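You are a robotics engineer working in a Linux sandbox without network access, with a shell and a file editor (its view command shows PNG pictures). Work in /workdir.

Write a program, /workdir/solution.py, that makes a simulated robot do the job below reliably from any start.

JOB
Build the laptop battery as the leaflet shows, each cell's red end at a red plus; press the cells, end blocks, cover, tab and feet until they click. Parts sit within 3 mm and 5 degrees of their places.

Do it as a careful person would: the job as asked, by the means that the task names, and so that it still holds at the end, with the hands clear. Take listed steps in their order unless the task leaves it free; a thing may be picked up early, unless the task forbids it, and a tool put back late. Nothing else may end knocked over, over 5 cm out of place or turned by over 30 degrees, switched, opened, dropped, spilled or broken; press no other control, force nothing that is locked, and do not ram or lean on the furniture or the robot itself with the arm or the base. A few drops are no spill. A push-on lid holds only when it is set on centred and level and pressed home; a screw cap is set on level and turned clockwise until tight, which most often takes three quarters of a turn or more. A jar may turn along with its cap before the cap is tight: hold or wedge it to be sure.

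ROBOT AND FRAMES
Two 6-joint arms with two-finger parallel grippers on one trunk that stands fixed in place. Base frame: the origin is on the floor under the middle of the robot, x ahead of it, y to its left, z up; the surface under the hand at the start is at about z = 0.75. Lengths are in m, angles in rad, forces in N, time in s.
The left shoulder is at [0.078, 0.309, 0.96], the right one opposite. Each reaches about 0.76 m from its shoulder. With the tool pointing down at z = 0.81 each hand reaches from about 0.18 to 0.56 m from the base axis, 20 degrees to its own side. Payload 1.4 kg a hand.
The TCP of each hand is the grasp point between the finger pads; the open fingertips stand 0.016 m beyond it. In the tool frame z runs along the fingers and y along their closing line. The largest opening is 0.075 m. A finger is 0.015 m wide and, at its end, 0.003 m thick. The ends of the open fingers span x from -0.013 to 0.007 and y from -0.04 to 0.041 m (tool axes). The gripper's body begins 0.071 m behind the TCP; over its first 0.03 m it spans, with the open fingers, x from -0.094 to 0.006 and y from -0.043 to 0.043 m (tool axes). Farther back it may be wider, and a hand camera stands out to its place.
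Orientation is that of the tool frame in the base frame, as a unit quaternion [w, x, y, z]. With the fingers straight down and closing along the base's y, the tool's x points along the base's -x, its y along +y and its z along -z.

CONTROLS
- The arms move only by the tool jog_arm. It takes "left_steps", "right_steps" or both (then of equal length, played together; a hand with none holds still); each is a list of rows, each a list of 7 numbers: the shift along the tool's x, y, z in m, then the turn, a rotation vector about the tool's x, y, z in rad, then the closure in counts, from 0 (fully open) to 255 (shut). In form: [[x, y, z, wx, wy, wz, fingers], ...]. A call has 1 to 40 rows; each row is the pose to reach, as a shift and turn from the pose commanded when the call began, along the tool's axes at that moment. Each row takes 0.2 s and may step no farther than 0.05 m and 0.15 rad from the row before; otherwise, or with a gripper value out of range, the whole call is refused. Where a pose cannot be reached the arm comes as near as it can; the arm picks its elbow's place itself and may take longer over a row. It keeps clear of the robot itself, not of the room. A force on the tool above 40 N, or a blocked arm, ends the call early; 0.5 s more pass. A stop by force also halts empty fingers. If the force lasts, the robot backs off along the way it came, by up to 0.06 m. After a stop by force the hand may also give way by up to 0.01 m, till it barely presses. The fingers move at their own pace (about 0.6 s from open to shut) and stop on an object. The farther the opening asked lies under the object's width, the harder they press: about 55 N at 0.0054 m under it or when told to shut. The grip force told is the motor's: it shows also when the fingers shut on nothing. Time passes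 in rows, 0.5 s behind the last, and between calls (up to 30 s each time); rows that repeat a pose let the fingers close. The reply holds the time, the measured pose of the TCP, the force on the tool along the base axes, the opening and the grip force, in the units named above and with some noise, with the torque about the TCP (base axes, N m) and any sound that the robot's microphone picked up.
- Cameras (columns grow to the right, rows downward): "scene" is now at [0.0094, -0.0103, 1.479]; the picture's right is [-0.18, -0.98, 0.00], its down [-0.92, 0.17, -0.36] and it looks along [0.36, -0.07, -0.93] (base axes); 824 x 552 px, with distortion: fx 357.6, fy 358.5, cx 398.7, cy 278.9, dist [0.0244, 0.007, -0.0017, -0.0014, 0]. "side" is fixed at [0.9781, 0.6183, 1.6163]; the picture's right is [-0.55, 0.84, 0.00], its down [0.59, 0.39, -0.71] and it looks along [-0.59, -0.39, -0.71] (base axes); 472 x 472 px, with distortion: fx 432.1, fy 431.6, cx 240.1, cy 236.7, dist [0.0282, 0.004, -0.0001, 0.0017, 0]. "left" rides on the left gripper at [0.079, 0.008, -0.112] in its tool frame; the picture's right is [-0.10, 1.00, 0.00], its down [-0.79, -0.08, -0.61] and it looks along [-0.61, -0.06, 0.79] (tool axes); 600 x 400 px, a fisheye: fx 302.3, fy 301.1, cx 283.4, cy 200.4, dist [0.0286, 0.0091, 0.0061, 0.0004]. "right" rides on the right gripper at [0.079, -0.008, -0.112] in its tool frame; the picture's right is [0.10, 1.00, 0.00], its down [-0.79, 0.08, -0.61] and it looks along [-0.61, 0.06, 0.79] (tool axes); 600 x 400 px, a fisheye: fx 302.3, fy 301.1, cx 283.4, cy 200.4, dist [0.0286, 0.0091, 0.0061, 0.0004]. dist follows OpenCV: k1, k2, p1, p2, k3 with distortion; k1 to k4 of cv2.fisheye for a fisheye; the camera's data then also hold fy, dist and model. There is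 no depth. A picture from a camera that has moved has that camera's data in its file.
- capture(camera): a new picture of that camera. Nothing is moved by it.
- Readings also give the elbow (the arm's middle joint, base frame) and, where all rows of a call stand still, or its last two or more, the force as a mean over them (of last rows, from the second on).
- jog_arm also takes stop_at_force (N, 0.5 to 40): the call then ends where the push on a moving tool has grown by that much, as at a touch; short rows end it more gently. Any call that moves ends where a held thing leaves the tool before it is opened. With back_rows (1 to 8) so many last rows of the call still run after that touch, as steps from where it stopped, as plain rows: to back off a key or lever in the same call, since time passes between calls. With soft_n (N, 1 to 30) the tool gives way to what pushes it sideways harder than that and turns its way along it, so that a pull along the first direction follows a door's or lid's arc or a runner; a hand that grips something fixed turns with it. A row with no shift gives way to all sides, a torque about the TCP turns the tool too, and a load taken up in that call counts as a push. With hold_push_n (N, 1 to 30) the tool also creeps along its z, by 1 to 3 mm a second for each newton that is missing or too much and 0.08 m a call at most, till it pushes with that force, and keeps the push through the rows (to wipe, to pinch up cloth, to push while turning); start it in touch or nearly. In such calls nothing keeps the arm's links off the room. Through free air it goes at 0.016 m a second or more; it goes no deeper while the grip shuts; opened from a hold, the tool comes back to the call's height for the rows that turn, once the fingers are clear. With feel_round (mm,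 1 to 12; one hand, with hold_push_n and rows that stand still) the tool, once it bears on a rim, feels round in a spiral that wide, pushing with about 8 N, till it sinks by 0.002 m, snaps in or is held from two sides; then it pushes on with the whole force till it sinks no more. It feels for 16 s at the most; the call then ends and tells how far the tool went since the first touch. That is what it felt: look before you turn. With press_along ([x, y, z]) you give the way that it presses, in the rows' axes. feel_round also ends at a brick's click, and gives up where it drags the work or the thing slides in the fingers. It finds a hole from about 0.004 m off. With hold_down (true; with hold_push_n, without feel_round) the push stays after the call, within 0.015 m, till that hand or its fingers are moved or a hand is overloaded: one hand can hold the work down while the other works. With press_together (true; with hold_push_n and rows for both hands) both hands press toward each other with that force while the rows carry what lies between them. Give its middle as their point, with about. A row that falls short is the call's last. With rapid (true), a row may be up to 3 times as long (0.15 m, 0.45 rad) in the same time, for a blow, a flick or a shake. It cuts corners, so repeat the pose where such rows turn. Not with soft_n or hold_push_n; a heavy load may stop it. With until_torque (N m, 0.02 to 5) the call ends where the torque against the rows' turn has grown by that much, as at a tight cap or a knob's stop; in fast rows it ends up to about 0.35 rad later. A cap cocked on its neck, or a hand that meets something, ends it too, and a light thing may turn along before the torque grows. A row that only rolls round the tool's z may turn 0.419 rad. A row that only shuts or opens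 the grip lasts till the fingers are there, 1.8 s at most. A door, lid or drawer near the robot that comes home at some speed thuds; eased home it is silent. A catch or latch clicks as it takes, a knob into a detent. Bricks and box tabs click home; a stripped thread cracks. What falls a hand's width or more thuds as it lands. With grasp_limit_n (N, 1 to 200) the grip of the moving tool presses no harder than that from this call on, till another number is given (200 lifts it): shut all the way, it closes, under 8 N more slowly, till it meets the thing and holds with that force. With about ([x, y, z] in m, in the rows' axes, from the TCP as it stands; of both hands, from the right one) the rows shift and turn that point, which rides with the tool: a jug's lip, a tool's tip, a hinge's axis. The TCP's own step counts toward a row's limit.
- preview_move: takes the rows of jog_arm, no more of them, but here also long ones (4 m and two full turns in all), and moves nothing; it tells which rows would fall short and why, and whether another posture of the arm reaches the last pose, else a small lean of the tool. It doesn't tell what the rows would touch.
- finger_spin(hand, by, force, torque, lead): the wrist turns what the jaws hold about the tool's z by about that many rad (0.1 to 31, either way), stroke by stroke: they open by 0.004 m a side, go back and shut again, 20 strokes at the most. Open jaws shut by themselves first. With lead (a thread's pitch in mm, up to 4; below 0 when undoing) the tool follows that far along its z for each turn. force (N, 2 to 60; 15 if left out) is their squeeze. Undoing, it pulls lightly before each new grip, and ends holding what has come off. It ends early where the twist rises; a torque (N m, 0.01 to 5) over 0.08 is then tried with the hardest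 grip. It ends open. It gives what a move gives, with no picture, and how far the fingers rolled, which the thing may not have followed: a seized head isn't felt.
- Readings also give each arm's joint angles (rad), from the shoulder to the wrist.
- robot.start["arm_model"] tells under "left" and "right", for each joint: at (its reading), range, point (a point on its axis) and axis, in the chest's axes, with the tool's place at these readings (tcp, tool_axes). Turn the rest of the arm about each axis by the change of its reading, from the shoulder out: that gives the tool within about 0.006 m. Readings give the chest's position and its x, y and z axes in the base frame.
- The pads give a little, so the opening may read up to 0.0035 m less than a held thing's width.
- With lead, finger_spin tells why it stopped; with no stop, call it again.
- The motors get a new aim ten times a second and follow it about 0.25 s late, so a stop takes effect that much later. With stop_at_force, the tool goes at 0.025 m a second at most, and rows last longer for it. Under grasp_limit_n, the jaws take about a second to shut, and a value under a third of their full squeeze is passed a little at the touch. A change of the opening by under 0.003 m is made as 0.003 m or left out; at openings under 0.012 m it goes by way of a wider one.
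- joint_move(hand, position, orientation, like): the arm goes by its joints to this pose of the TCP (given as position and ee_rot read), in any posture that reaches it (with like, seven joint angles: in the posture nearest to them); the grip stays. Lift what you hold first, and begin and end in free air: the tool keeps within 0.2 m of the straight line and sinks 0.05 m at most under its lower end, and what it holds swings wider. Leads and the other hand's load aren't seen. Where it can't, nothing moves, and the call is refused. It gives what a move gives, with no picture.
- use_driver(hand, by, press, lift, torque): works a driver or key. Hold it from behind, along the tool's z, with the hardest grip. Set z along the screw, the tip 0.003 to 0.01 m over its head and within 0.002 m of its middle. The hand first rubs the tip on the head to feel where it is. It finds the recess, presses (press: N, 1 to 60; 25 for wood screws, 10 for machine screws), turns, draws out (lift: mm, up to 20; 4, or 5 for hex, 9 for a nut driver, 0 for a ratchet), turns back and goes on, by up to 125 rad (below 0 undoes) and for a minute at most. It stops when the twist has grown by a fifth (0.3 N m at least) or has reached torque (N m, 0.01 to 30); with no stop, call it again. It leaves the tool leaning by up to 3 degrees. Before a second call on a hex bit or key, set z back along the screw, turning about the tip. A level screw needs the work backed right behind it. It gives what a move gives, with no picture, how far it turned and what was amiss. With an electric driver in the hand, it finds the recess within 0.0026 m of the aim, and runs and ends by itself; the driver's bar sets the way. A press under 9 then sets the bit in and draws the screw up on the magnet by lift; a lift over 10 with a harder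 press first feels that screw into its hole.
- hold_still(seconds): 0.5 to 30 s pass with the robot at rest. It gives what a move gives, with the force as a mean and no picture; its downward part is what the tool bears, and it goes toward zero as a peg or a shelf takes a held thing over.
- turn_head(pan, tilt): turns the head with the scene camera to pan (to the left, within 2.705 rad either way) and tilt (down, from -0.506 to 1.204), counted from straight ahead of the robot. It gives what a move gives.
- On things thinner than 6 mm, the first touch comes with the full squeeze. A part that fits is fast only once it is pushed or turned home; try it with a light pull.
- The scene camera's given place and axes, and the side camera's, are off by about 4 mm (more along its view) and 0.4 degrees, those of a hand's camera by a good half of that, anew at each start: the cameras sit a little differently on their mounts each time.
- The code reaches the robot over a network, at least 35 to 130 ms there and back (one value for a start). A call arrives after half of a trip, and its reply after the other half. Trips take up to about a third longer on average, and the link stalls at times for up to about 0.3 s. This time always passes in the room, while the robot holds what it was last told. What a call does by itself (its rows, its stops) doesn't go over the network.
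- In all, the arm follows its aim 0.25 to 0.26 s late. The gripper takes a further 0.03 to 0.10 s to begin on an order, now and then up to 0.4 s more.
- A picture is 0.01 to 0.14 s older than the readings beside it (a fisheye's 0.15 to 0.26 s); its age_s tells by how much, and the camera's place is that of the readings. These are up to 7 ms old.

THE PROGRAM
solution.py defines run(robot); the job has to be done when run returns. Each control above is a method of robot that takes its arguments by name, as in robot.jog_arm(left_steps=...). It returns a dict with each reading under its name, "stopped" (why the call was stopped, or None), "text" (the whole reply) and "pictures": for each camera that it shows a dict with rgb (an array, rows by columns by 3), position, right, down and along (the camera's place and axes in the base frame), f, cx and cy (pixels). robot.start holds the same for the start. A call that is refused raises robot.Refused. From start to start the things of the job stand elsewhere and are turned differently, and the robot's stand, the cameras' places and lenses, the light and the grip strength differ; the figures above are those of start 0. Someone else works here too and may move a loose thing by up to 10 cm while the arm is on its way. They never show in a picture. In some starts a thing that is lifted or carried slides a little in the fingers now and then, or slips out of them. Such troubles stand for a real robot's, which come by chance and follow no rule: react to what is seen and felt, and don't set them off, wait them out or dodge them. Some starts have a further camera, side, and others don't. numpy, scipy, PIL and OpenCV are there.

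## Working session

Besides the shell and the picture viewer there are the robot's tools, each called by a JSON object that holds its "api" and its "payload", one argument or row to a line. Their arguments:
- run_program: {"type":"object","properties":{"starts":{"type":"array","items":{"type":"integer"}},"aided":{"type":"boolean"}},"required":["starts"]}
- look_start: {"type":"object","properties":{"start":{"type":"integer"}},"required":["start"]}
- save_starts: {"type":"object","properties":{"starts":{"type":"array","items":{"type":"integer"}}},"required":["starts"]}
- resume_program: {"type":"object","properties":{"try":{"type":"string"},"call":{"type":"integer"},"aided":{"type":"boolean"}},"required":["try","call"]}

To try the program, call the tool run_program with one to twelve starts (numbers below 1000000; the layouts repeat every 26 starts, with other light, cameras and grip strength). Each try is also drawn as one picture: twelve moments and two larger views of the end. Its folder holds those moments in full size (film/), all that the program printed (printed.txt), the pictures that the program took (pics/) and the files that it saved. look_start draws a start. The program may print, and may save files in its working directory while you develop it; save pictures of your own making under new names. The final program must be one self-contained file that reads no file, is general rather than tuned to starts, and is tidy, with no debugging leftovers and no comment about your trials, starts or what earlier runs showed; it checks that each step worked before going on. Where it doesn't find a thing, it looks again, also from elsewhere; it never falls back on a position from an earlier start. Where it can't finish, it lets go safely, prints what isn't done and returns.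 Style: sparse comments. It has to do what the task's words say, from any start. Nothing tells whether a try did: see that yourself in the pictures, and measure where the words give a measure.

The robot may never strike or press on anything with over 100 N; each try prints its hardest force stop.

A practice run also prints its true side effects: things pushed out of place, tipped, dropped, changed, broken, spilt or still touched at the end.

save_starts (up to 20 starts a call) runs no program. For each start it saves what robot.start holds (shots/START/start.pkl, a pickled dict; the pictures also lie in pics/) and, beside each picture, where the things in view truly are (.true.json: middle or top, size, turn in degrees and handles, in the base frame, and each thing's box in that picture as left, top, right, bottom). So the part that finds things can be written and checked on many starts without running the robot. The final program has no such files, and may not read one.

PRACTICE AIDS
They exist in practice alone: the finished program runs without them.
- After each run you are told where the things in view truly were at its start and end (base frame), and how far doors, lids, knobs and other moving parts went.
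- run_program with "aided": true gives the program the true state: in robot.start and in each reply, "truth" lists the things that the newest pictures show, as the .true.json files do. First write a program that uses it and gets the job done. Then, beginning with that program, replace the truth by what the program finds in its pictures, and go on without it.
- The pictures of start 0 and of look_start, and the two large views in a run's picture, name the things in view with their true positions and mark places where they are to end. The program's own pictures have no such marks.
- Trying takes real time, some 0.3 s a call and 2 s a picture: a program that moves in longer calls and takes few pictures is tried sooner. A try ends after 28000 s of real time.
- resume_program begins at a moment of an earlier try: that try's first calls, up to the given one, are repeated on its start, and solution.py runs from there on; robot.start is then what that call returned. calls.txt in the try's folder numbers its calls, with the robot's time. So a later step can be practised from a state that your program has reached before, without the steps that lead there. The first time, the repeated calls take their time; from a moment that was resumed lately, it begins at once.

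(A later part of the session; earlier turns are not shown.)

```bash
cd /workdir; mkdir -p tmp; cat > tmp/mont.py <<'E'
import cv2,numpy as np,sys
for k in range(0,32,6):
    ims=[]
    for s in range(k,k+6):
        im=cv2.imread(f'shots/{s}/pics/000_scene.png')
        if im is None: im=np.zeros((552,824,3),np.uint8)
        print(s,im.shape)
        im=cv2.resize(im,(824,552))
        cv2.putText(im,str(s),(10,540),0,1,(0,255,255),2)
        ims.append(im)
    cv2.imwrite(f'tmp/m{k}.png',np.vstack([np.hstack(ims[i:i+2]) for i in (0,2,4)]))
E
python3 tmp/mont.py; python3 -c "
import pickle
for s in range(32):
    d=pickle.load(open(f'shots/{s}/start.pkl','rb'))
    print(s,d['head pan, tilt'],d['chest position'],d['chest axes'][0],d['left_position'],d['right_position'],[(c,p['rgb'].shape[:2],p['f'],p['model']) for c,p in d['pictures'].items()])
"; python3 -c "import cv2,scipy,numpy,PIL;print(cv2.__version__,scipy.__version__,numpy.__version__)"; pip list 2>/dev/null; which gcc g++ cc
```

```text
0 (552, 824, 3)
1 (552, 824, 3)
2 (552, 824, 3)
3 (552, 824, 3)
4 (552, 824, 3)
5 (552, 824, 3)
6 (552, 824, 3)
7 (552, 824, 3)
8 (552, 824, 3)
9 (552, 824, 3)
10 (552, 824, 3)
11 (552, 824, 3)
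12 (552, 824, 3)
13 (552, 824, 3)
14 (552, 824, 3)
15 (552, 824, 3)
16 (552, 824, 3)
17 (552, 824, 3)
18 (552, 824, 3)
19 (552, 824, 3)
20 (552, 824, 3)
21 (552, 824, 3)
22 (552, 824, 3)
23 (552, 824, 3)
24 (552, 824, 3)
25 (552, 824, 3)
26 (552, 824, 3)
27 (552, 824, 3)
28 (552, 824, 3)
29 (552, 824, 3)
30 (552, 824, 3)
31 (552, 824, 3)
32 (552, 824, 3)
33 (552, 824, 3)
34 (552, 824, 3)
35 (552, 824, 3)
0 [-0.185, 1.201] [0.0, -0.0001, 0.96] [1.0, 0.0002, 0.0] [0.2808, 0.4426, 0.9712] [0.2855, -0.1735, 0.9931] [('scene', (552, 824), 357.6, 'radial'), ('right', (400, 600), 302.3, 'fisheye'), ('left', (400, 600), 302.3, 'fisheye'), ('side', (472, 472), 432.1, 'radial')]
1 [0.04, 1.066] [0.0001, -0.0001, 0.9598] [1.0, -0.0003, 0.0] [0.3351, 0.2087, 0.9729] [0.3114, -0.114, 0.9734] [('scene', (552, 824), 387.8, 'radial'), ('right', (400, 600), 302.3, 'fisheye'), ('left', (400, 600), 302.3, 'fisheye'), ('side', (472, 472), 622.5, 'radial')]
2 [0.175, 1.086] [0.0001, -0.0002, 0.96] [1.0, -0.0001, 0.0] [0.3084, 0.1196, 0.9736] [0.3103, -0.1153, 0.9733] [('scene', (552, 824), 336.4, 'radial'), ('right', (400, 600), 302.3, 'fisheye'), ('left', (400, 600), 302.3, 'fisheye'), ('side', (472, 472), 522.2, 'radial')]
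3 [-0.073, 1.044] [0.0001, 0.0, 0.9599] [1.0, -0.0004, 0.0] [0.3111, 0.1138, 0.974] [0.2987, -0.1436, 0.9998] [('scene', (552, 824), 344.3, 'radial'), ('right', (400, 600), 302.3, 'fisheye'), ('left', (400, 600), 302.3, 'fisheye'), ('side', (472, 472), 631.6, 'radial')]
4 [0.265, 0.852] [-0.0001, -0.0, 0.9599] [1.0, 0.0002, 0.0] [0.2514, 0.4776, 0.9696] [0.2742, -0.449, 0.9727] [('scene', (552, 824), 329.5, 'radial'), ('right', (400, 600), 302.3, 'fisheye'), ('left', (400, 600), 302.3, 'fisheye'), ('side', (472, 472), 548.8, 'radial')]
5 [-0.213, 1.063] [0.0, -0.0, 0.96] [1.0, -0.0004, 0.0] [0.2665, 0.0512, 0.9973] [0.2913, -0.2653, 0.9726] [('scene', (552, 824), 343.7, 'radial'), ('right', (400, 600), 302.3, 'fisheye'), ('left', (400, 600), 302.3, 'fisheye'), ('side', (472, 472), 360.8, 'radial')]
6 [0.023, 0.976] [0.0001, -0.0001, 0.96] [1.0, 0.0, 0.0] [0.282, 0.4376, 0.9695] [0.3229, -0.2262, 0.9953] [('scene', (552, 824), 388.4, 'radial'), ('right', (400, 600), 302.3, 'fisheye'), ('left', (400, 600), 302.3, 'fisheye'), ('side', (472, 472), 424.4, 'radial')]
7 [-0.136, 1.101] [0.0, -0.0, 0.9602] [1.0, -0.0001, 0.0] [0.2706, 0.0065, 0.9757] [0.3159, -0.2372, 1.0227] [('scene', (552, 824), 406.5, 'radial'), ('right', (400, 600), 302.3, 'fisheye'), ('left', (400, 600), 302.3, 'fisheye'), ('side', (472, 472), 554.8, 'radial')]
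8 [0.091, 1.033] [-0.0001, 0.0001, 0.9601] [1.0, 0.0001, 0.0] [0.3193, 0.0927, 0.9748] [0.3031, -0.1384, 1.0] [('scene', (552, 824), 316.2, 'radial'), ('right', (400, 600), 302.3, 'fisheye'), ('left', (400, 600), 302.3, 'fisheye'), ('side', (472, 472), 423.1, 'radial')]
9 [-0.253, 0.848] [0.0, 0.0001, 0.9599] [1.0, 0.0, 0.0] [0.2966, 0.4024, 0.9729] [0.3259, -0.221, 0.973] [('scene', (552, 824), 345.0, 'radial'), ('right', (400, 600), 302.3, 'fisheye'), ('left', (400, 600), 302.3, 'fisheye'), ('side', (472, 472), 440.0, 'radial')]
10 [-0.187, 1.073] [0.0, -0.0001, 0.96] [1.0, 0.0002, 0.0] [0.308, 0.122, 0.995] [0.3099, -0.1383, 0.9787] [('scene', (552, 824), 362.9, 'radial'), ('right', (400, 600), 302.3, 'fisheye'), ('left', (400, 600), 302.3, 'fisheye'), ('side', (472, 472), 637.0, 'radial')]
11 [-0.255, 1.019] [0.0001, 0.0001, 0.96] [1.0, -0.0003, 0.0] [0.2844, 0.4267, 0.9724] [0.2338, -0.4954, 1.0033] [('scene', (552, 824), 314.8, 'radial'), ('right', (400, 600), 302.3, 'fisheye'), ('left', (400, 600), 302.3, 'fisheye'), ('side', (472, 472), 559.0, 'radial')]
12 [0.08, 1.045] [0.0002, -0.0, 0.9601] [1.0, -0.0004, 0.0] [0.279, 0.4333, 0.9708] [0.3192, -0.2308, 0.9993] [('scene', (552, 824), 339.7, 'radial'), ('right', (400, 600), 302.3, 'fisheye'), ('left', (400, 600), 302.3, 'fisheye'), ('side', (472, 472), 484.6, 'radial')]
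13 [-0.449, 0.792] [0.0, 0.0, 0.96] [1.0, 0.0, 0.0] [0.3156, 0.3469, 0.9685] [0.2451, -0.3072, 1.0139] [('scene', (552, 824), 334.0, 'radial'), ('right', (400, 600), 302.3, 'fisheye'), ('left', (400, 600), 302.3, 'fisheye'), ('side', (472, 472), 423.0, 'radial')]
14 [-0.115, 1.077] [0.0, 0.0001, 0.96] [1.0, 0.0, 0.0] [0.3163, 0.0995, 0.9736] [0.3032, -0.1329, 1.0145] [('scene', (552, 824), 405.9, 'radial'), ('right', (400, 600), 302.3, 'fisheye'), ('left', (400, 600), 302.3, 'fisheye'), ('side', (472, 472), 551.1, 'radial')]
15 [0.103, 0.965] [0.0001, 0.0, 0.96] [1.0, 0.0003, 0.0] [0.3071, 0.1347, 1.0124] [0.2686, -0.4509, 0.969] [('scene', (552, 824), 323.0, 'radial'), ('right', (400, 600), 302.3, 'fisheye'), ('left', (400, 600), 302.3, 'fisheye'), ('side', (472, 472), 424.9, 'radial')]
16 [-0.23, 1.117] [-0.0001, -0.0, 0.96] [1.0, -0.0002, 0.0] [0.2694, 0.0414, 0.9747] [0.3152, -0.2353, 0.973] [('scene', (552, 824), 325.1, 'radial'), ('right', (400, 600), 302.3, 'fisheye'), ('left', (400, 600), 302.3, 'fisheye'), ('side', (472, 472), 435.2, 'radial')]
17 [-0.084, 1.047] [-0.0, -0.0001, 0.96] [1.0, -0.0001, 0.0] [0.3179, 0.0938, 0.9744] [0.3034, -0.133, 0.9733] [('scene', (552, 824), 342.4, 'radial'), ('right', (400, 600), 302.3, 'fisheye'), ('left', (400, 600), 302.3, 'fisheye'), ('side', (472, 472), 428.3, 'radial')]
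18 [0.086, 0.925] [0.0001, -0.0001, 0.9599] [1.0, -0.0005, 0.0] [0.2788, 0.4426, 0.9702] [0.2449, -0.4856, 0.9716] [('scene', (552, 824), 308.4, 'radial'), ('right', (400, 600), 302.3, 'fisheye'), ('left', (400, 600), 302.3, 'fisheye'), ('side', (472, 472), 362.1, 'radial')]
19 [-0.164, 0.878] [0.0001, -0.0001, 0.96] [1.0, 0.0004, 0.0] [0.3033, 0.3896, 0.9712] [0.2009, -0.5203, 0.971] [('scene', (552, 824), 370.9, 'radial'), ('right', (400, 600), 302.3, 'fisheye'), ('left', (400, 600), 302.3, 'fisheye'), ('side', (472, 472), 530.0, 'radial')]
20 [-0.094, 1.075] [-0.0001, 0.0001, 0.9601] [1.0, 0.0, 0.0] [0.299, 0.1424, 0.973] [0.3016, -0.1434, 1.0265] [('scene', (552, 824), 398.1, 'radial'), ('right', (400, 600), 302.3, 'fisheye'), ('left', (400, 600), 302.3, 'fisheye'), ('side', (472, 472), 627.6, 'radial')]
21 [-0.145, 1.037] [-0.0, 0.0, 0.9602] [1.0, -0.0001, 0.0] [0.299, 0.3978, 0.9724] [0.2866, -0.2708, 0.9721] [('scene', (552, 824), 421.7, 'radial'), ('right', (400, 600), 302.3, 'fisheye'), ('left', (400, 600), 302.3, 'fisheye'), ('side', (472, 472), 408.3, 'radial')]
22 [-0.269, 0.93] [0.0001, -0.0001, 0.96] [1.0, 0.0002, 0.0] [0.2967, 0.4026, 0.9726] [0.3105, -0.2423, 0.9725] [('scene', (552, 824), 360.6, 'radial'), ('right', (400, 600), 302.3, 'fisheye'), ('left', (400, 600), 302.3, 'fisheye'), ('side', (472, 472), 589.5, 'radial')]
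23 [0.119, 1.164] [0.0001, -0.0001, 0.9601] [1.0, 0.0003, 0.0] [0.2423, 0.4871, 0.9693] [0.2811, -0.4371, 1.0092] [('scene', (552, 824), 318.7, 'radial'), ('right', (400, 600), 302.3, 'fisheye'), ('left', (400, 600), 302.3, 'fisheye'), ('side', (472, 472), 384.5, 'radial')]
24 [-0.058, 0.977] [0.0001, -0.0, 0.96] [1.0, 0.0, 0.0] [0.2854, 0.4257, 0.9691] [0.3117, -0.242, 1.0109] [('scene', (552, 824), 363.1, 'radial'), ('right', (400, 600), 302.3, 'fisheye'), ('left', (400, 600), 302.3, 'fisheye'), ('side', (472, 472), 608.8, 'radial')]
25 [-0.096, 1.121] [-0.0, -0.0001, 0.9601] [1.0, -0.0004, 0.0] [0.3152, 0.1021, 0.9738] [0.2919, -0.1605, 0.9729] [('scene', (552, 824), 378.8, 'radial'), ('right', (400, 600), 302.3, 'fisheye'), ('left', (400, 600), 302.3, 'fisheye'), ('side', (472, 472), 637.0, 'radial')]
26 [-0.143, 1.087] [-0.0001, 0.0001, 0.96] [1.0, 0.0, 0.0] [0.2792, 0.4399, 0.9705] [0.2875, -0.1706, 1.0252] [('scene', (552, 824), 380.6, 'radial'), ('right', (400, 600), 302.3, 'fisheye'), ('left', (400, 600), 302.3, 'fisheye'), ('side', (472, 472), 430.4, 'radial')]
27 [-0.131, 1.044] [0.0003, -0.0, 0.9601] [1.0, -0.0003, 0.0] [0.3377, 0.2063, 0.9733] [0.2545, -0.0954, 1.0053] [('scene', (552, 824), 395.6, 'radial'), ('right', (400, 600), 302.3, 'fisheye'), ('left', (400, 600), 302.3, 'fisheye'), ('side', (472, 472), 567.4, 'radial')]
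28 [0.073, 1.105] [-0.0001, -0.0001, 0.9601] [1.0, -0.0001, 0.0] [0.2959, 0.1527, 1.0172] [0.3016, -0.1373, 0.9732] [('scene', (552, 824), 426.6, 'radial'), ('right', (400, 600), 302.3, 'fisheye'), ('left', (400, 600), 302.3, 'fisheye'), ('side', (472, 472), 637.0, 'radial')]
29 [-0.105, 1.072] [0.0, -0.0001, 0.96] [1.0, -0.0004, 0.0] [0.2952, 0.1596, 0.9745] [0.2927, -0.1582, 1.0072] [('scene', (552, 824), 386.7, 'radial'), ('right', (400, 600), 302.3, 'fisheye'), ('left', (400, 600), 302.3, 'fisheye'), ('side', (472, 472), 464.5, 'radial')]
30 [-0.033, 1.0] [-0.0001, -0.0, 0.96] [1.0, 0.0002, 0.0] [0.3355, 0.2089, 0.9732] [0.2743, -0.4493, 0.9724] [('scene', (552, 824), 408.9, 'radial'), ('right', (400, 600), 302.3, 'fisheye'), ('left', (400, 600), 302.3, 'fisheye'), ('side', (472, 472), 411.6, 'radial')]
31 [-0.192, 1.073] [-0.0001, 0.0001, 0.96] [1.0, -0.0004, 0.0] [0.2991, 0.3975, 0.9635] [0.3128, -0.2383, 0.973] [('scene', (552, 824), 360.3, 'radial'), ('right', (400, 600), 302.3, 'fisheye'), ('left', (400, 600), 302.3, 'fisheye'), ('side', (472, 472), 594.9, 'radial')]
4.12.0 1.16.1 2.3.5[ WARN:0@0.984] global loadsave.cpp:275 findDecoder imread_('shots/32/pics/000_scene.png'): can't open/read file: check file path/integrity
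[ WARN:0@0.984] global loadsave.cpp:275 findDecoder imread_('shots/33/pics/000_scene.png'): can't open/read file: check file path/integrity
[ WARN:0@0.984] global loadsave.cpp:275 findDecoder imread_('shots/34/pics/000_scene.png'): can't open/read file: check file path/integrity
[ WARN:0@0.984] global loadsave.cpp:275 findDecoder imread_('shots/35/pics/000_scene.png'): can't open/read file: check file path/integrity
which: no gcc in (/usr/local/sbin:/usr/local/bin:/usr/sbin:/usr/bin:/sbin:/bin)
which: no g++ in (/usr/local/sbin:/usr/local/bin:/usr/sbin:/usr/bin:/sbin:/bin)
which: no cc in (/usr/local/sbin:/usr/local/bin:/usr/sbin:/usr/bin:/sbin:/bin)
```

View /workdir/tmp/m0.png

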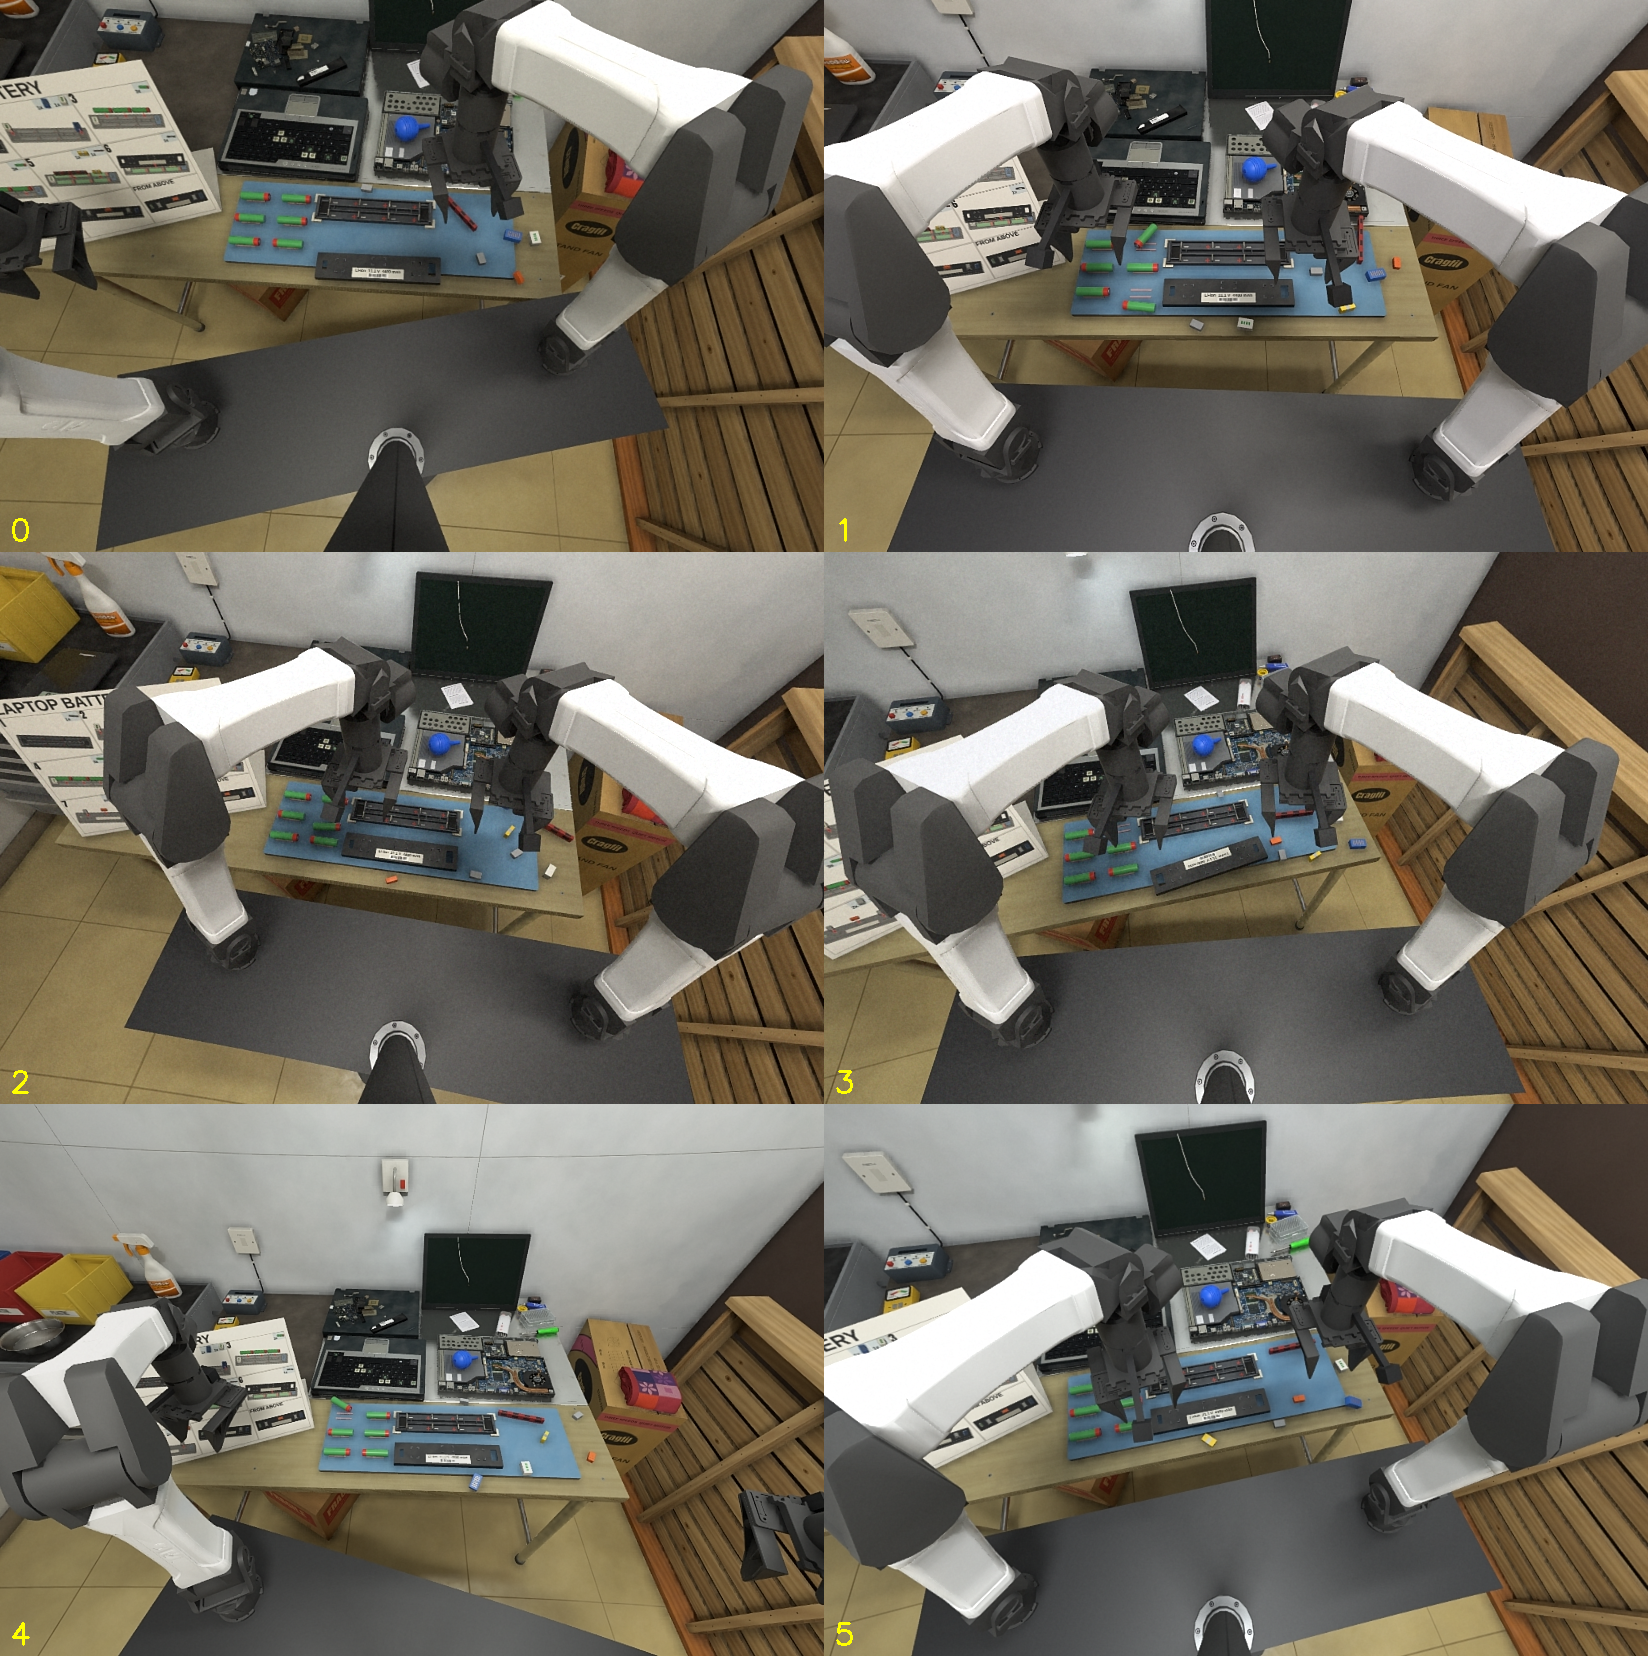

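```bash
cd /workdir; cat > tmp/tab.py <<'E'
import json,numpy as np,collections
def load(s):
    seen={}
    for c in ['scene','side','left','right']:
        try: t=json.load(open(f'/workdir/shots/{s}/pics/000_{c}.true.json'))
        except Exception as e: continue
        for th in t['things']:
            seen[(th['name'],tuple(th.get('centre',th.get('top',[]))))]=th
    return [th for k,th in sorted(seen.items())]
if __name__=='__main__':
  odd=set()
  for s in range(32):
    T=load(s)
    sh=[t for t in T if 'shell' in t['name']]
    for t in T:
        if 'size' not in t or set(t)-{'name','centre','size','yaw','tilt','foot_top_z','box'}: 
            if t['name'] not in odd: print('ODD',t); odd.add(t['name'])
    out=[]
    for t in T:
        if 'size' not in t: continue
        n=t['name'].split()[-1][:5]
        if 'mat' in t['name']: continue
        if n=='cell' and t['tilt']==2: continue
        out.append(f"{n}({t['centre'][0]:.2f},{t['centre'][1]:.2f},{t['centre'][2]*1000-750:.0f},y{t['yaw']:.0f},t{t['tilt']})")
    print(s,len(T),' '.join(out))
E
python3 tmp/tab.py
```

```text
0 16 cover(0.31,-0.03,18,y-103,t0) block(0.34,-0.33,17,y153,t0) foot(0.30,-0.25,15,y-88,t0) foot(0.52,-0.03,15,y-21,t0) shell(0.46,-0.04,18,y-104,t0) tab(0.24,-0.32,13,y23,t38) board(0.42,-0.23,19,y-153,t0) gauge(0.33,-0.38,7,y-95,t0) cutou(0.47,-0.34,4,y88,t90)
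1 16 cover(0.38,0.00,18,y-88,t0) block(0.43,-0.31,17,y14,t0) cell(0.34,0.18,19,y86,t11) cell(0.52,0.19,21,y150,t10) foot(0.31,0.06,5,y157,t0) foot(0.44,-0.18,15,y-178,t0) shell(0.48,0.01,18,y-88,t0) tab(0.47,-0.36,5,y172,t0) board(0.52,-0.29,19,y-8,t0) gauge(0.32,-0.03,7,y172,t0) cutou(0.35,-0.24,19,y107,t0)
2 16 cover(0.34,0.06,18,y-89,t0) block(0.51,-0.18,14,y142,t24) cell(0.37,0.24,19,y-83,t11) foot(0.31,-0.12,15,y-5,t0) foot(0.38,-0.21,15,y-139,t0) shell(0.43,0.06,18,y-89,t0) tab(0.27,0.07,7,y116,t90) board(0.46,-0.29,16,y68,t7) gauge(0.34,-0.28,10,y63,t90) cutou(0.43,-0.19,19,y147,t0)
3 16 cover(0.36,0.01,18,y106,t0) block(0.39,-0.35,7,y178,t0) cell(0.49,0.23,19,y119,t0) foot(0.37,-0.17,15,y-87,t0) foot(0.56,-0.03,12,y99,t35) shell(0.48,0.03,18,y-82,t0) tab(0.41,-0.16,15,y-77,t0) board(0.48,-0.20,19,y-86,t0) gauge(0.46,-0.32,7,y176,t0) cutou(0.36,-0.24,9,y-62,t0)
ODD {'name': 'ins key', 'centre': [0.599, 0.362, 0.774], 'moves': 'slides', 'axis': [0.0, 0.0, -1.0], 'now': -0.0, 'shut_open': [0.0, 0.002]}
4 16 leafl(0.42,0.60,133,y-56,t0) cover(0.46,0.01,18,y-76,t0) block(0.41,-0.06,12,y-104,t17) cell(0.54,0.33,19,y-109,t11) foot(0.65,-0.00,8,y-80,t90) foot(0.69,-0.32,5,y-133,t0) tab(0.56,-0.34,5,y-18,t0) board(0.63,-0.16,19,y-89,t0) gauge(0.48,-0.18,17,y107,t0) cutou(0.58,-0.22,19,y-21,t0)
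5 16 cover(0.35,-0.05,18,y-90,t0) block(0.30,-0.38,15,y163,t25) foot(0.29,-0.20,5,y178,t0) foot(0.50,-0.41,5,y66,t0) shell(0.45,-0.05,18,y-90,t0) tab(0.34,-0.26,15,y-91,t0) board(0.48,-0.29,19,y-88,t0) gauge(0.41,-0.39,7,y-80,t0) cutou(0.28,-0.04,4,y44,t90)
6 16 leafl(0.52,0.58,133,y-65,t0) cover(0.47,-0.02,18,y-85,t0) block(0.47,-0.24,17,y-5,t0) cell(0.43,0.15,20,y24,t11) cell(0.61,0.34,16,y159,t96) foot(0.46,-0.29,15,y-83,t0) foot(0.59,-0.24,15,y-97,t0) tab(0.45,-0.36,5,y81,t0) board(0.65,-0.26,19,y-64,t0) gauge(0.49,-0.35,13,y-170,t24) cutou(0.51,-0.19,19,y-125,t0)
7 16 cover(0.32,-0.07,18,y-95,t0) block(0.29,-0.41,7,y22,t0) cell(0.49,0.19,19,y81,t0) foot(0.27,-0.35,15,y95,t0) foot(0.49,-0.16,5,y12,t0) shell(0.42,-0.07,18,y-95,t0) tab(0.28,-0.27,15,y-66,t0) board(0.42,-0.43,9,y10,t0) gauge(0.25,-0.19,7,y-13,t0) cutou(0.49,-0.10,15,y-157,t27)
8 16 cover(0.42,0.05,18,y-94,t0) block(0.36,-0.26,17,y170,t0) cell(0.40,0.32,19,y105,t11) cell(0.61,0.32,9,y84,t124) foot(0.35,-0.18,12,y70,t26) foot(0.48,-0.18,15,y109,t0) shell(0.52,0.04,18,y-94,t0) tab(0.34,0.03,5,y92,t0) board(0.56,-0.22,19,y-114,t0) gauge(0.49,-0.34,7,y37,t0) cutou(0.37,-0.30,9,y151,t0)
9 16 leafl(0.55,0.50,133,y-70,t0) cover(0.45,-0.08,18,y-90,t0) block(0.50,-0.32,17,y-12,t0) cell(0.58,0.15,19,y4,t169) foot(0.62,-0.18,12,y-99,t32) foot(0.62,-0.36,5,y3,t0) tab(0.39,-0.36,12,y135,t33) board(0.38,-0.22,9,y-84,t0) gauge(0.50,-0.47,7,y-88,t0) cutou(0.48,-0.42,4,y168,t90)
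10 16 cover(0.37,0.00,18,y-87,t0) block(0.46,-0.35,7,y-108,t0) cell(0.50,0.30,20,y-130,t9) foot(0.49,-0.16,15,y-72,t0) foot(0.56,-0.14,5,y103,t0) shell(0.47,0.01,18,y-87,t0) tab(0.30,0.01,5,y105,t0) board(0.36,-0.35,9,y-30,t0) gauge(0.49,-0.25,17,y135,t0) cutou(0.31,-0.05,9,y115,t0)
ODD {'name': 'top key', 'centre': [0.682, 0.355, 0.774], 'moves': 'slides', 'axis': [0.0, 0.0, -1.0], 'now': -0.0, 'shut_open': [0.0, 0.002]}
11 16 leafl(0.57,0.59,133,y-73,t0) cover(0.46,0.00,18,y-91,t0) block(0.62,-0.06,17,y-165,t0) cell(0.62,0.27,19,y-75,t0) foot(0.38,-0.32,5,y164,t0) foot(0.38,-0.15,5,y130,t0) tab(0.41,-0.37,5,y-21,t0) board(0.52,-0.38,9,y-37,t0) gauge(0.49,-0.26,17,y25,t0) cutou(0.39,-0.25,9,y-41,t0)
12 16 leafl(0.39,0.63,133,y-60,t0) cover(0.39,0.02,18,y113,t0) block(0.49,-0.15,17,y154,t0) cell(0.33,0.20,20,y13,t12) cell(0.48,0.33,19,y-70,t6) foot(0.46,-0.34,5,y149,t0) foot(0.53,-0.32,5,y54,t0) tab(0.36,-0.16,5,y-150,t0) board(0.56,-0.26,19,y104,t10) gauge(0.41,-0.34,7,y-170,t0) cutou(0.58,-0.01,9,y-47,t0)
13 16 leafl(0.66,0.36,133,y-83,t0) cover(0.39,-0.27,18,y63,t0) block(0.42,-0.58,7,y122,t0) cell(0.52,0.07,19,y-91,t146) cell(0.66,0.12,9,y145,t11) foot(0.31,-0.54,5,y-17,t0) foot(0.57,-0.28,15,y3,t0) tab(0.35,-0.47,15,y170,t0) board(0.44,-0.54,9,y-13,t0) gauge(0.49,-0.52,17,y-6,t0) cutou(0.29,-0.46,9,y-31,t0)
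14 16 cover(0.36,0.00,18,y-91,t0) block(0.38,-0.34,10,y-70,t90) cell(0.32,0.26,19,y60,t11) cell(0.40,0.28,21,y44,t11) foot(0.40,-0.18,15,y-134,t0) foot(0.45,-0.20,15,y154,t0) shell(0.46,0.00,18,y-91,t0) tab(0.30,-0.38,5,y-72,t0) board(0.30,-0.25,9,y84,t0) gauge(0.54,-0.14,10,y-2,t90) cutou(0.30,-0.09,9,y-59,t0)
15 16 cover(0.43,0.09,18,y-77,t0) block(0.49,-0.19,17,y-71,t0) foot(0.39,-0.03,5,y-83,t0) foot(0.46,-0.23,15,y103,t0) shell(0.53,0.11,18,y-77,t0) tab(0.45,-0.15,15,y-78,t0) board(0.58,-0.14,19,y100,t0) gauge(0.55,-0.25,7,y169,t0) cutou(0.61,0.06,4,y-73,t90)
16 16 cover(0.32,-0.04,18,y-102,t0) block(0.45,-0.19,17,y143,t0) cell(0.33,0.23,19,y-15,t12) cell(0.40,0.23,19,y-86,t169) cell(0.44,0.14,19,y95,t11) cell(0.51,0.13,19,y106,t11) foot(0.26,-0.38,5,y-107,t0) foot(0.46,-0.25,8,y130,t90) shell(0.41,-0.06,18,y-102,t0) tab(0.19,-0.39,5,y-77,t0) board(0.34,-0.25,19,y55,t0) gauge(0.28,-0.24,17,y-111,t0) cutou(0.45,-0.28,15,y131,t26)
17 16 cover(0.38,0.01,18,y-87,t0) block(0.37,-0.22,17,y28,t0) cell(0.50,0.29,19,y108,t0) foot(0.42,-0.35,5,y-91,t0) foot(0.47,-0.35,5,y53,t0) shell(0.47,0.01,18,y-87,t0) tab(0.35,-0.34,5,y-24,t0) board(0.49,-0.25,19,y15,t0) gauge(0.56,-0.16,12,y13,t31) cutou(0.53,-0.04,19,y-142,t0)
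18 15 leafl(0.51,0.58,133,y-64,t0) cover(0.47,-0.01,18,y-84,t0) block(0.64,-0.13,17,y-177,t0) cell(0.43,0.28,21,y-172,t11) cell(0.56,0.31,20,y131,t9) cell(0.56,0.24,19,y5,t143) foot(0.41,-0.18,5,y-175,t0) foot(0.59,-0.26,15,y26,t0) tab(0.53,-0.29,15,y152,t0) board(0.60,-0.35,9,y-6,t0) gauge(0.53,-0.20,17,y100,t0) cutou(0.48,-0.37,9,y43,t0)
19 15 leafl(0.66,0.47,133,y-76,t0) cover(0.50,-0.10,18,y-96,t0) block(0.59,-0.44,7,y-110,t0) cell(0.53,0.16,21,y61,t53) cell(0.64,0.18,21,y-133,t11) foot(0.53,-0.39,15,y109,t0) foot(0.66,-0.21,13,y126,t35) tab(0.42,-0.19,5,y-128,t0) board(0.43,-0.42,18,y-89,t8) gauge(0.48,-0.44,7,y-119,t0) cutou(0.51,-0.28,19,y-169,t0)
20 16 cover(0.36,-0.01,18,y-83,t0) block(0.56,-0.26,16,y132,t28) cell(0.30,0.28,19,y-48,t11) cell(0.36,0.27,19,y101,t114) cell(0.46,0.32,19,y-19,t11) foot(0.30,-0.07,5,y73,t0) foot(0.53,-0.06,15,y-21,t0) shell(0.46,0.00,18,y-83,t0) tab(0.36,-0.21,15,y-40,t0) board(0.52,-0.36,9,y-151,t0) gauge(0.40,-0.19,17,y-157,t0) cutou(0.33,-0.32,9,y-129,t0)
21 16 leafl(0.58,0.46,133,y-73,t0) cover(0.45,-0.12,18,y-93,t0) block(0.38,-0.46,7,y61,t0) cell(0.43,0.19,19,y81,t11) cell(0.60,0.07,19,y109,t11) cell(0.61,0.18,19,y-43,t11) foot(0.40,-0.33,15,y176,t0) foot(0.51,-0.48,5,y-157,t0) tab(0.39,-0.36,13,y22,t42) board(0.58,-0.39,19,y39,t0) gauge(0.39,-0.17,12,y-89,t21) cutou(0.39,-0.28,15,y178,t27)
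22 16 cover(0.45,-0.10,18,y-99,t0) block(0.48,-0.48,7,y-83,t0) cell(0.52,0.15,19,y-111,t169) foot(0.34,-0.46,5,y-166,t0) foot(0.41,-0.47,5,y71,t0) shell(0.54,-0.11,18,y-99,t0) tab(0.36,-0.26,11,y-145,t26) board(0.61,-0.10,10,y-100,t35) gauge(0.57,-0.44,13,y86,t25) cutou(0.38,-0.33,19,y-17,t0)
23 15 leafl(0.52,0.69,133,y-67,t0) cover(0.46,0.09,18,y-85,t0) block(0.45,-0.23,17,y107,t0) cell(0.41,0.28,19,y-10,t11) foot(0.58,-0.28,5,y83,t0) foot(0.65,0.01,8,y-54,t90) tab(0.43,-0.15,13,y45,t39) board(0.47,-0.09,19,y18,t0) gauge(0.54,-0.26,7,y-8,t0) cutou(0.49,-0.28,9,y154,t0)
24 16 leafl(0.45,0.54,133,y-69,t0) cover(0.36,-0.04,18,y-89,t0) block(0.41,-0.32,17,y75,t0) cell(0.51,0.23,19,y-105,t11) foot(0.54,-0.03,11,y-92,t26) foot(0.60,-0.41,5,y127,t0) tab(0.34,-0.26,15,y145,t0) board(0.51,-0.21,19,y-90,t0) gauge(0.30,-0.17,13,y-39,t21) cutou(0.36,-0.41,9,y-141,t0)
25 16 cover(0.32,-0.05,18,y-102,t0) block(0.34,-0.24,17,y-30,t0) foot(0.23,-0.35,15,y-13,t0) foot(0.26,-0.02,5,y34,t0) shell(0.42,-0.07,18,y-102,t0) tab(0.25,-0.09,7,y-122,t90) board(0.48,-0.18,9,y80,t0) gauge(0.43,-0.28,17,y-137,t0) cutou(0.24,-0.20,19,y-90,t0)
26 16 cover(0.31,-0.03,18,y-103,t0) block(0.34,-0.33,17,y153,t0) foot(0.30,-0.25,15,y-88,t0) foot(0.52,-0.03,15,y-21,t0) shell(0.46,-0.04,18,y-104,t0) tab(0.24,-0.32,13,y23,t38) board(0.42,-0.23,19,y-153,t0) gauge(0.33,-0.38,7,y-95,t0) cutou(0.47,-0.34,4,y88,t90)
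ODD {'name': 'num key', 'centre': [0.587, 0.264, 0.774], 'moves': 'slides', 'axis': [0.0, 0.0, -1.0], 'now': -0.0, 'shut_open': [0.0, 0.002]}
27 16 cover(0.38,0.00,18,y-88,t0) block(0.43,-0.31,17,y14,t0) cell(0.34,0.18,19,y86,t11) cell(0.52,0.19,21,y150,t10) foot(0.31,0.06,5,y157,t0) foot(0.44,-0.18,15,y-178,t0) tab(0.47,-0.36,5,y172,t0) board(0.52,-0.29,19,y-8,t0) gauge(0.32,-0.03,7,y172,t0) cutou(0.35,-0.24,19,y107,t0)
28 16 cover(0.34,0.06,18,y-89,t0) block(0.51,-0.18,14,y142,t24) cell(0.37,0.24,19,y-83,t11) foot(0.31,-0.12,15,y-5,t0) foot(0.38,-0.21,15,y-139,t0) shell(0.43,0.06,18,y-89,t0) tab(0.27,0.07,7,y116,t90) board(0.46,-0.29,16,y68,t7) gauge(0.34,-0.28,10,y63,t90) cutou(0.43,-0.19,19,y147,t0)
29 16 cover(0.36,0.01,18,y106,t0) block(0.39,-0.35,7,y178,t0) cell(0.49,0.23,19,y119,t0) foot(0.37,-0.17,15,y-87,t0) foot(0.56,-0.03,12,y99,t35) shell(0.48,0.03,18,y-82,t0) tab(0.41,-0.16,15,y-77,t0) board(0.48,-0.20,19,y-86,t0) gauge(0.46,-0.32,7,y176,t0) cutou(0.36,-0.24,9,y-62,t0)
30 16 cover(0.46,0.01,18,y-76,t0) block(0.41,-0.06,12,y-104,t17) cell(0.54,0.33,19,y-109,t11) foot(0.65,-0.00,8,y-80,t90) foot(0.69,-0.32,5,y-133,t0) shell(0.56,0.04,18,y-76,t0) tab(0.56,-0.34,5,y-18,t0) board(0.63,-0.16,19,y-89,t0) gauge(0.48,-0.18,17,y107,t0) cutou(0.58,-0.22,19,y-21,t0)
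31 16 leafl(0.45,0.53,133,y-70,t0) cover(0.35,-0.05,18,y-90,t0) block(0.30,-0.38,15,y163,t25) foot(0.29,-0.20,5,y178,t0) foot(0.50,-0.41,5,y66,t0) tab(0.34,-0.26,15,y-91,t0) board(0.48,-0.29,19,y-88,t0) gauge(0.41,-0.39,7,y-80,t0) cutou(0.28,-0.04,4,y44,t90)
```

{"api": "look_start", "payload": {
  "start": 11
}}

```text
time_s: 0.0
left_position: [0.2844, 0.4267, 0.9724]
left_ee_rot: [-0.009, -0.005, 1.0, 0.002]
left_ft_force: [-0.5, 0.3, 0.5]
left_torque: [-0.03, 0.0, 0.02]
left_grip_width: 0.075
left_gripper_force: 0.0
left_joint angles: [-0.436, 0.106, 0.0, 1.747, 1.302, 1.581, -0.426]
left_elbow: [0.104, 0.3199, 1.223]
right_position: [0.2338, -0.4954, 1.0033]
right_ee_rot: [-0.003, 0.005, 1.0, -0.005]
right_ft_force: [0.2, 0.4, 0.1]
right_torque: [-0.01, 0.01, 0.01]
right_grip_width: 0.075
right_gripper_force: 0.0
right_joint angles: [-0.724, 0.08, 0.0, 1.649, 1.41, 1.583, -0.716]
right_elbow: [0.0909, -0.3269, 1.2232]
chest position: [0.0001, 0.0001, 0.96]
chest axes: [[1.0, -0.0003, 0.0], [0.0003, 1.0, 0.0], [0.0, 0.0, 1.0]]
head pan, tilt: [-0.255, 1.019]
pictures: runs/003_start11/pics/000_scene.png, runs/003_start11/pics/000_right.png, runs/003_start11/pics/000_left.png, runs/003_start11/pics/000_side.png
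```

```bash
cd /workdir; python3 -c "
import cv2
im=cv2.imread('shots/13/pics/000_scene.png')
cv2.imwrite('tmp/a.png',cv2.resize(im,None,fx=2,fy=2,interpolation=cv2.INTER_CUBIC))
"
```

```text
(no output)
```

View /workdir/tmp/a.png

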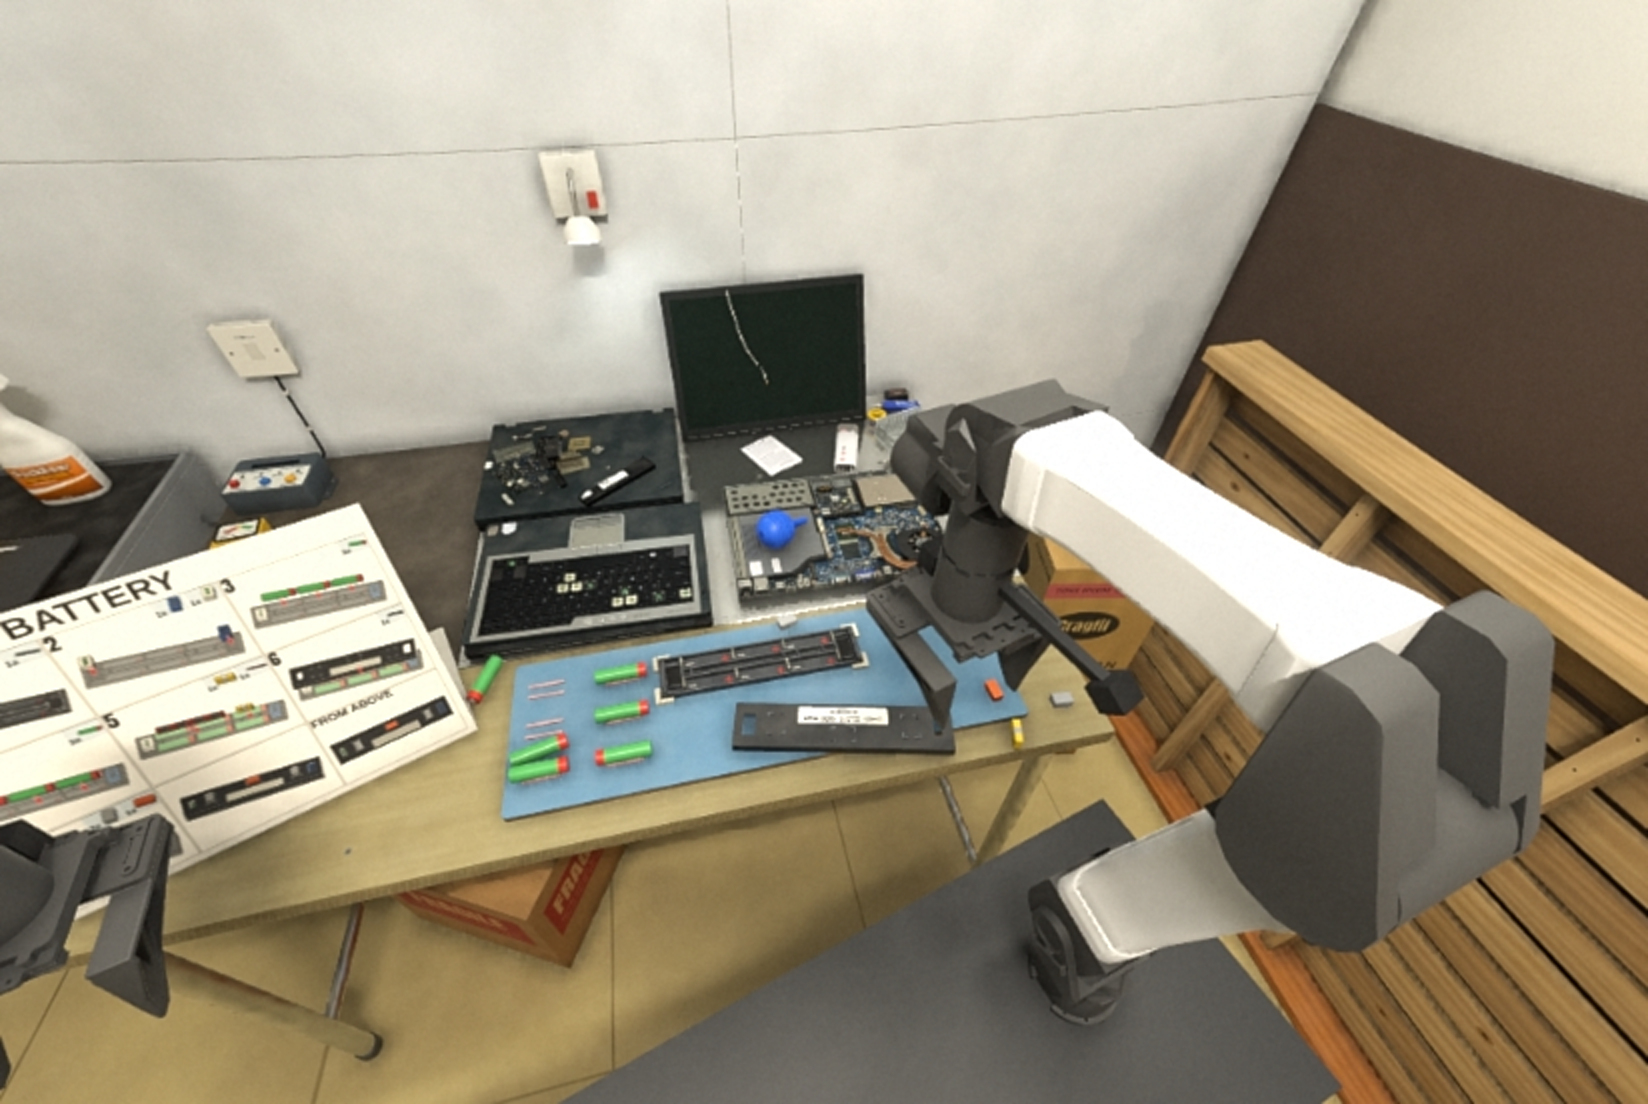

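```bash
cd /workdir; mkdir -p dev; cat > dev/base0.py <<'E'
import numpy as np, pickle, time
from scipy.spatial.transform import Rotation as Rot
def q2R(q): return Rot.from_quat([q[1],q[2],q[3],q[0]]).as_matrix()
def R2q(R):
    x,y,z,w=Rot.from_matrix(R).as_quat(); return [float(w),float(x),float(y),float(z)]
def rv(v): return Rot.from_rotvec(v).as_matrix()
DOWN=np.diag([-1.,1,-1])
def Rz(a): return rv([0,0,a])
class Arm:
    def __init__(s,robot,side):
        s.r=robot; s.side=side; s.last=robot.start
        s.p=np.array(robot.start[side+'_position']); s.R=q2R(robot.start[side+'_ee_rot']); s.g=0
    def go(s,p,R,g=None,step=0.04,hold=0,**kw):
        if g is not None: s.g=g
        d=s.R.T@(np.array(p)-s.p); w=Rot.from_matrix(s.R.T@R).as_rotvec()
        n=max(1,int(np.ceil(max(np.linalg.norm(d)/step,np.linalg.norm(w)/0.14))))
        rows=[[*map(float,d*k/n),*map(float,w*k/n),s.g] for k in list(range(1,n+1))+[n]*hold]
        s.last=s.r.jog_arm(**{s.side+'_steps':rows},**kw)
        s.p=np.array(p,float); s.R=R
        return s.last
    def jm(s,p,R):
        s.last=s.r.joint_move(hand=s.side,position=[float(x) for x in p],orientation=R2q(R))
        s.p=np.array(p,float); s.R=R
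        return s.last
E
cat dev/base0.py > solution.py; cat >> solution.py <<'E'
def run(robot):
    print([a for a in dir(robot) if not a.startswith('_')])
    print(robot.start.keys())
    L=Arm(robot,'left');R=Arm(robot,'right')
    def show(r): print(r.keys(), list(r.get('pictures',{}) or {})); print(r['text']); print()
    t=time.time()
    show(R.go([0.25,-0.45,1.0],DOWN)); print(time.time()-t)
    show(robot.preview_move(right_steps=[[0,0,0,0,0,0,0]]))
    show(robot.preview_move(right_steps=[[-1,0,0,0,0,0,0]]))
    show(L.go([0.15,0.40,1.0],DOWN))
    r=robot.turn_head(pan=0.7,tilt=0.75); show(r)
    r=robot.capture(camera='scene'); show(r); print(r.get('truth'))
    # leaflet centre (0.419,0.605) yaw -56
    c=np.array([0.419,0.605,0.883]); a=np.radians(-56); u=np.array([np.cos(a),np.sin(a),0]); n=np.array([-np.sin(a),np.cos(a),0])
    for du in (0.13,0,-0.13):
      for dz,dn in ((0.12,-0.09),(0.03,-0.14),(-0.04,-0.17)):
        Rt=Rz(a+np.pi/2)@rv([0,-0.35,0])@DOWN
        r=L.go(c+u*du+n*dn*0.8+[0,0,dz],Rt); print(r['left_position'],L.p,r['stopped'])
        robot.capture(camera='left')
      L.go(L.p+[0,0,0.14],Rt)
E
```

```text
(no output)
```

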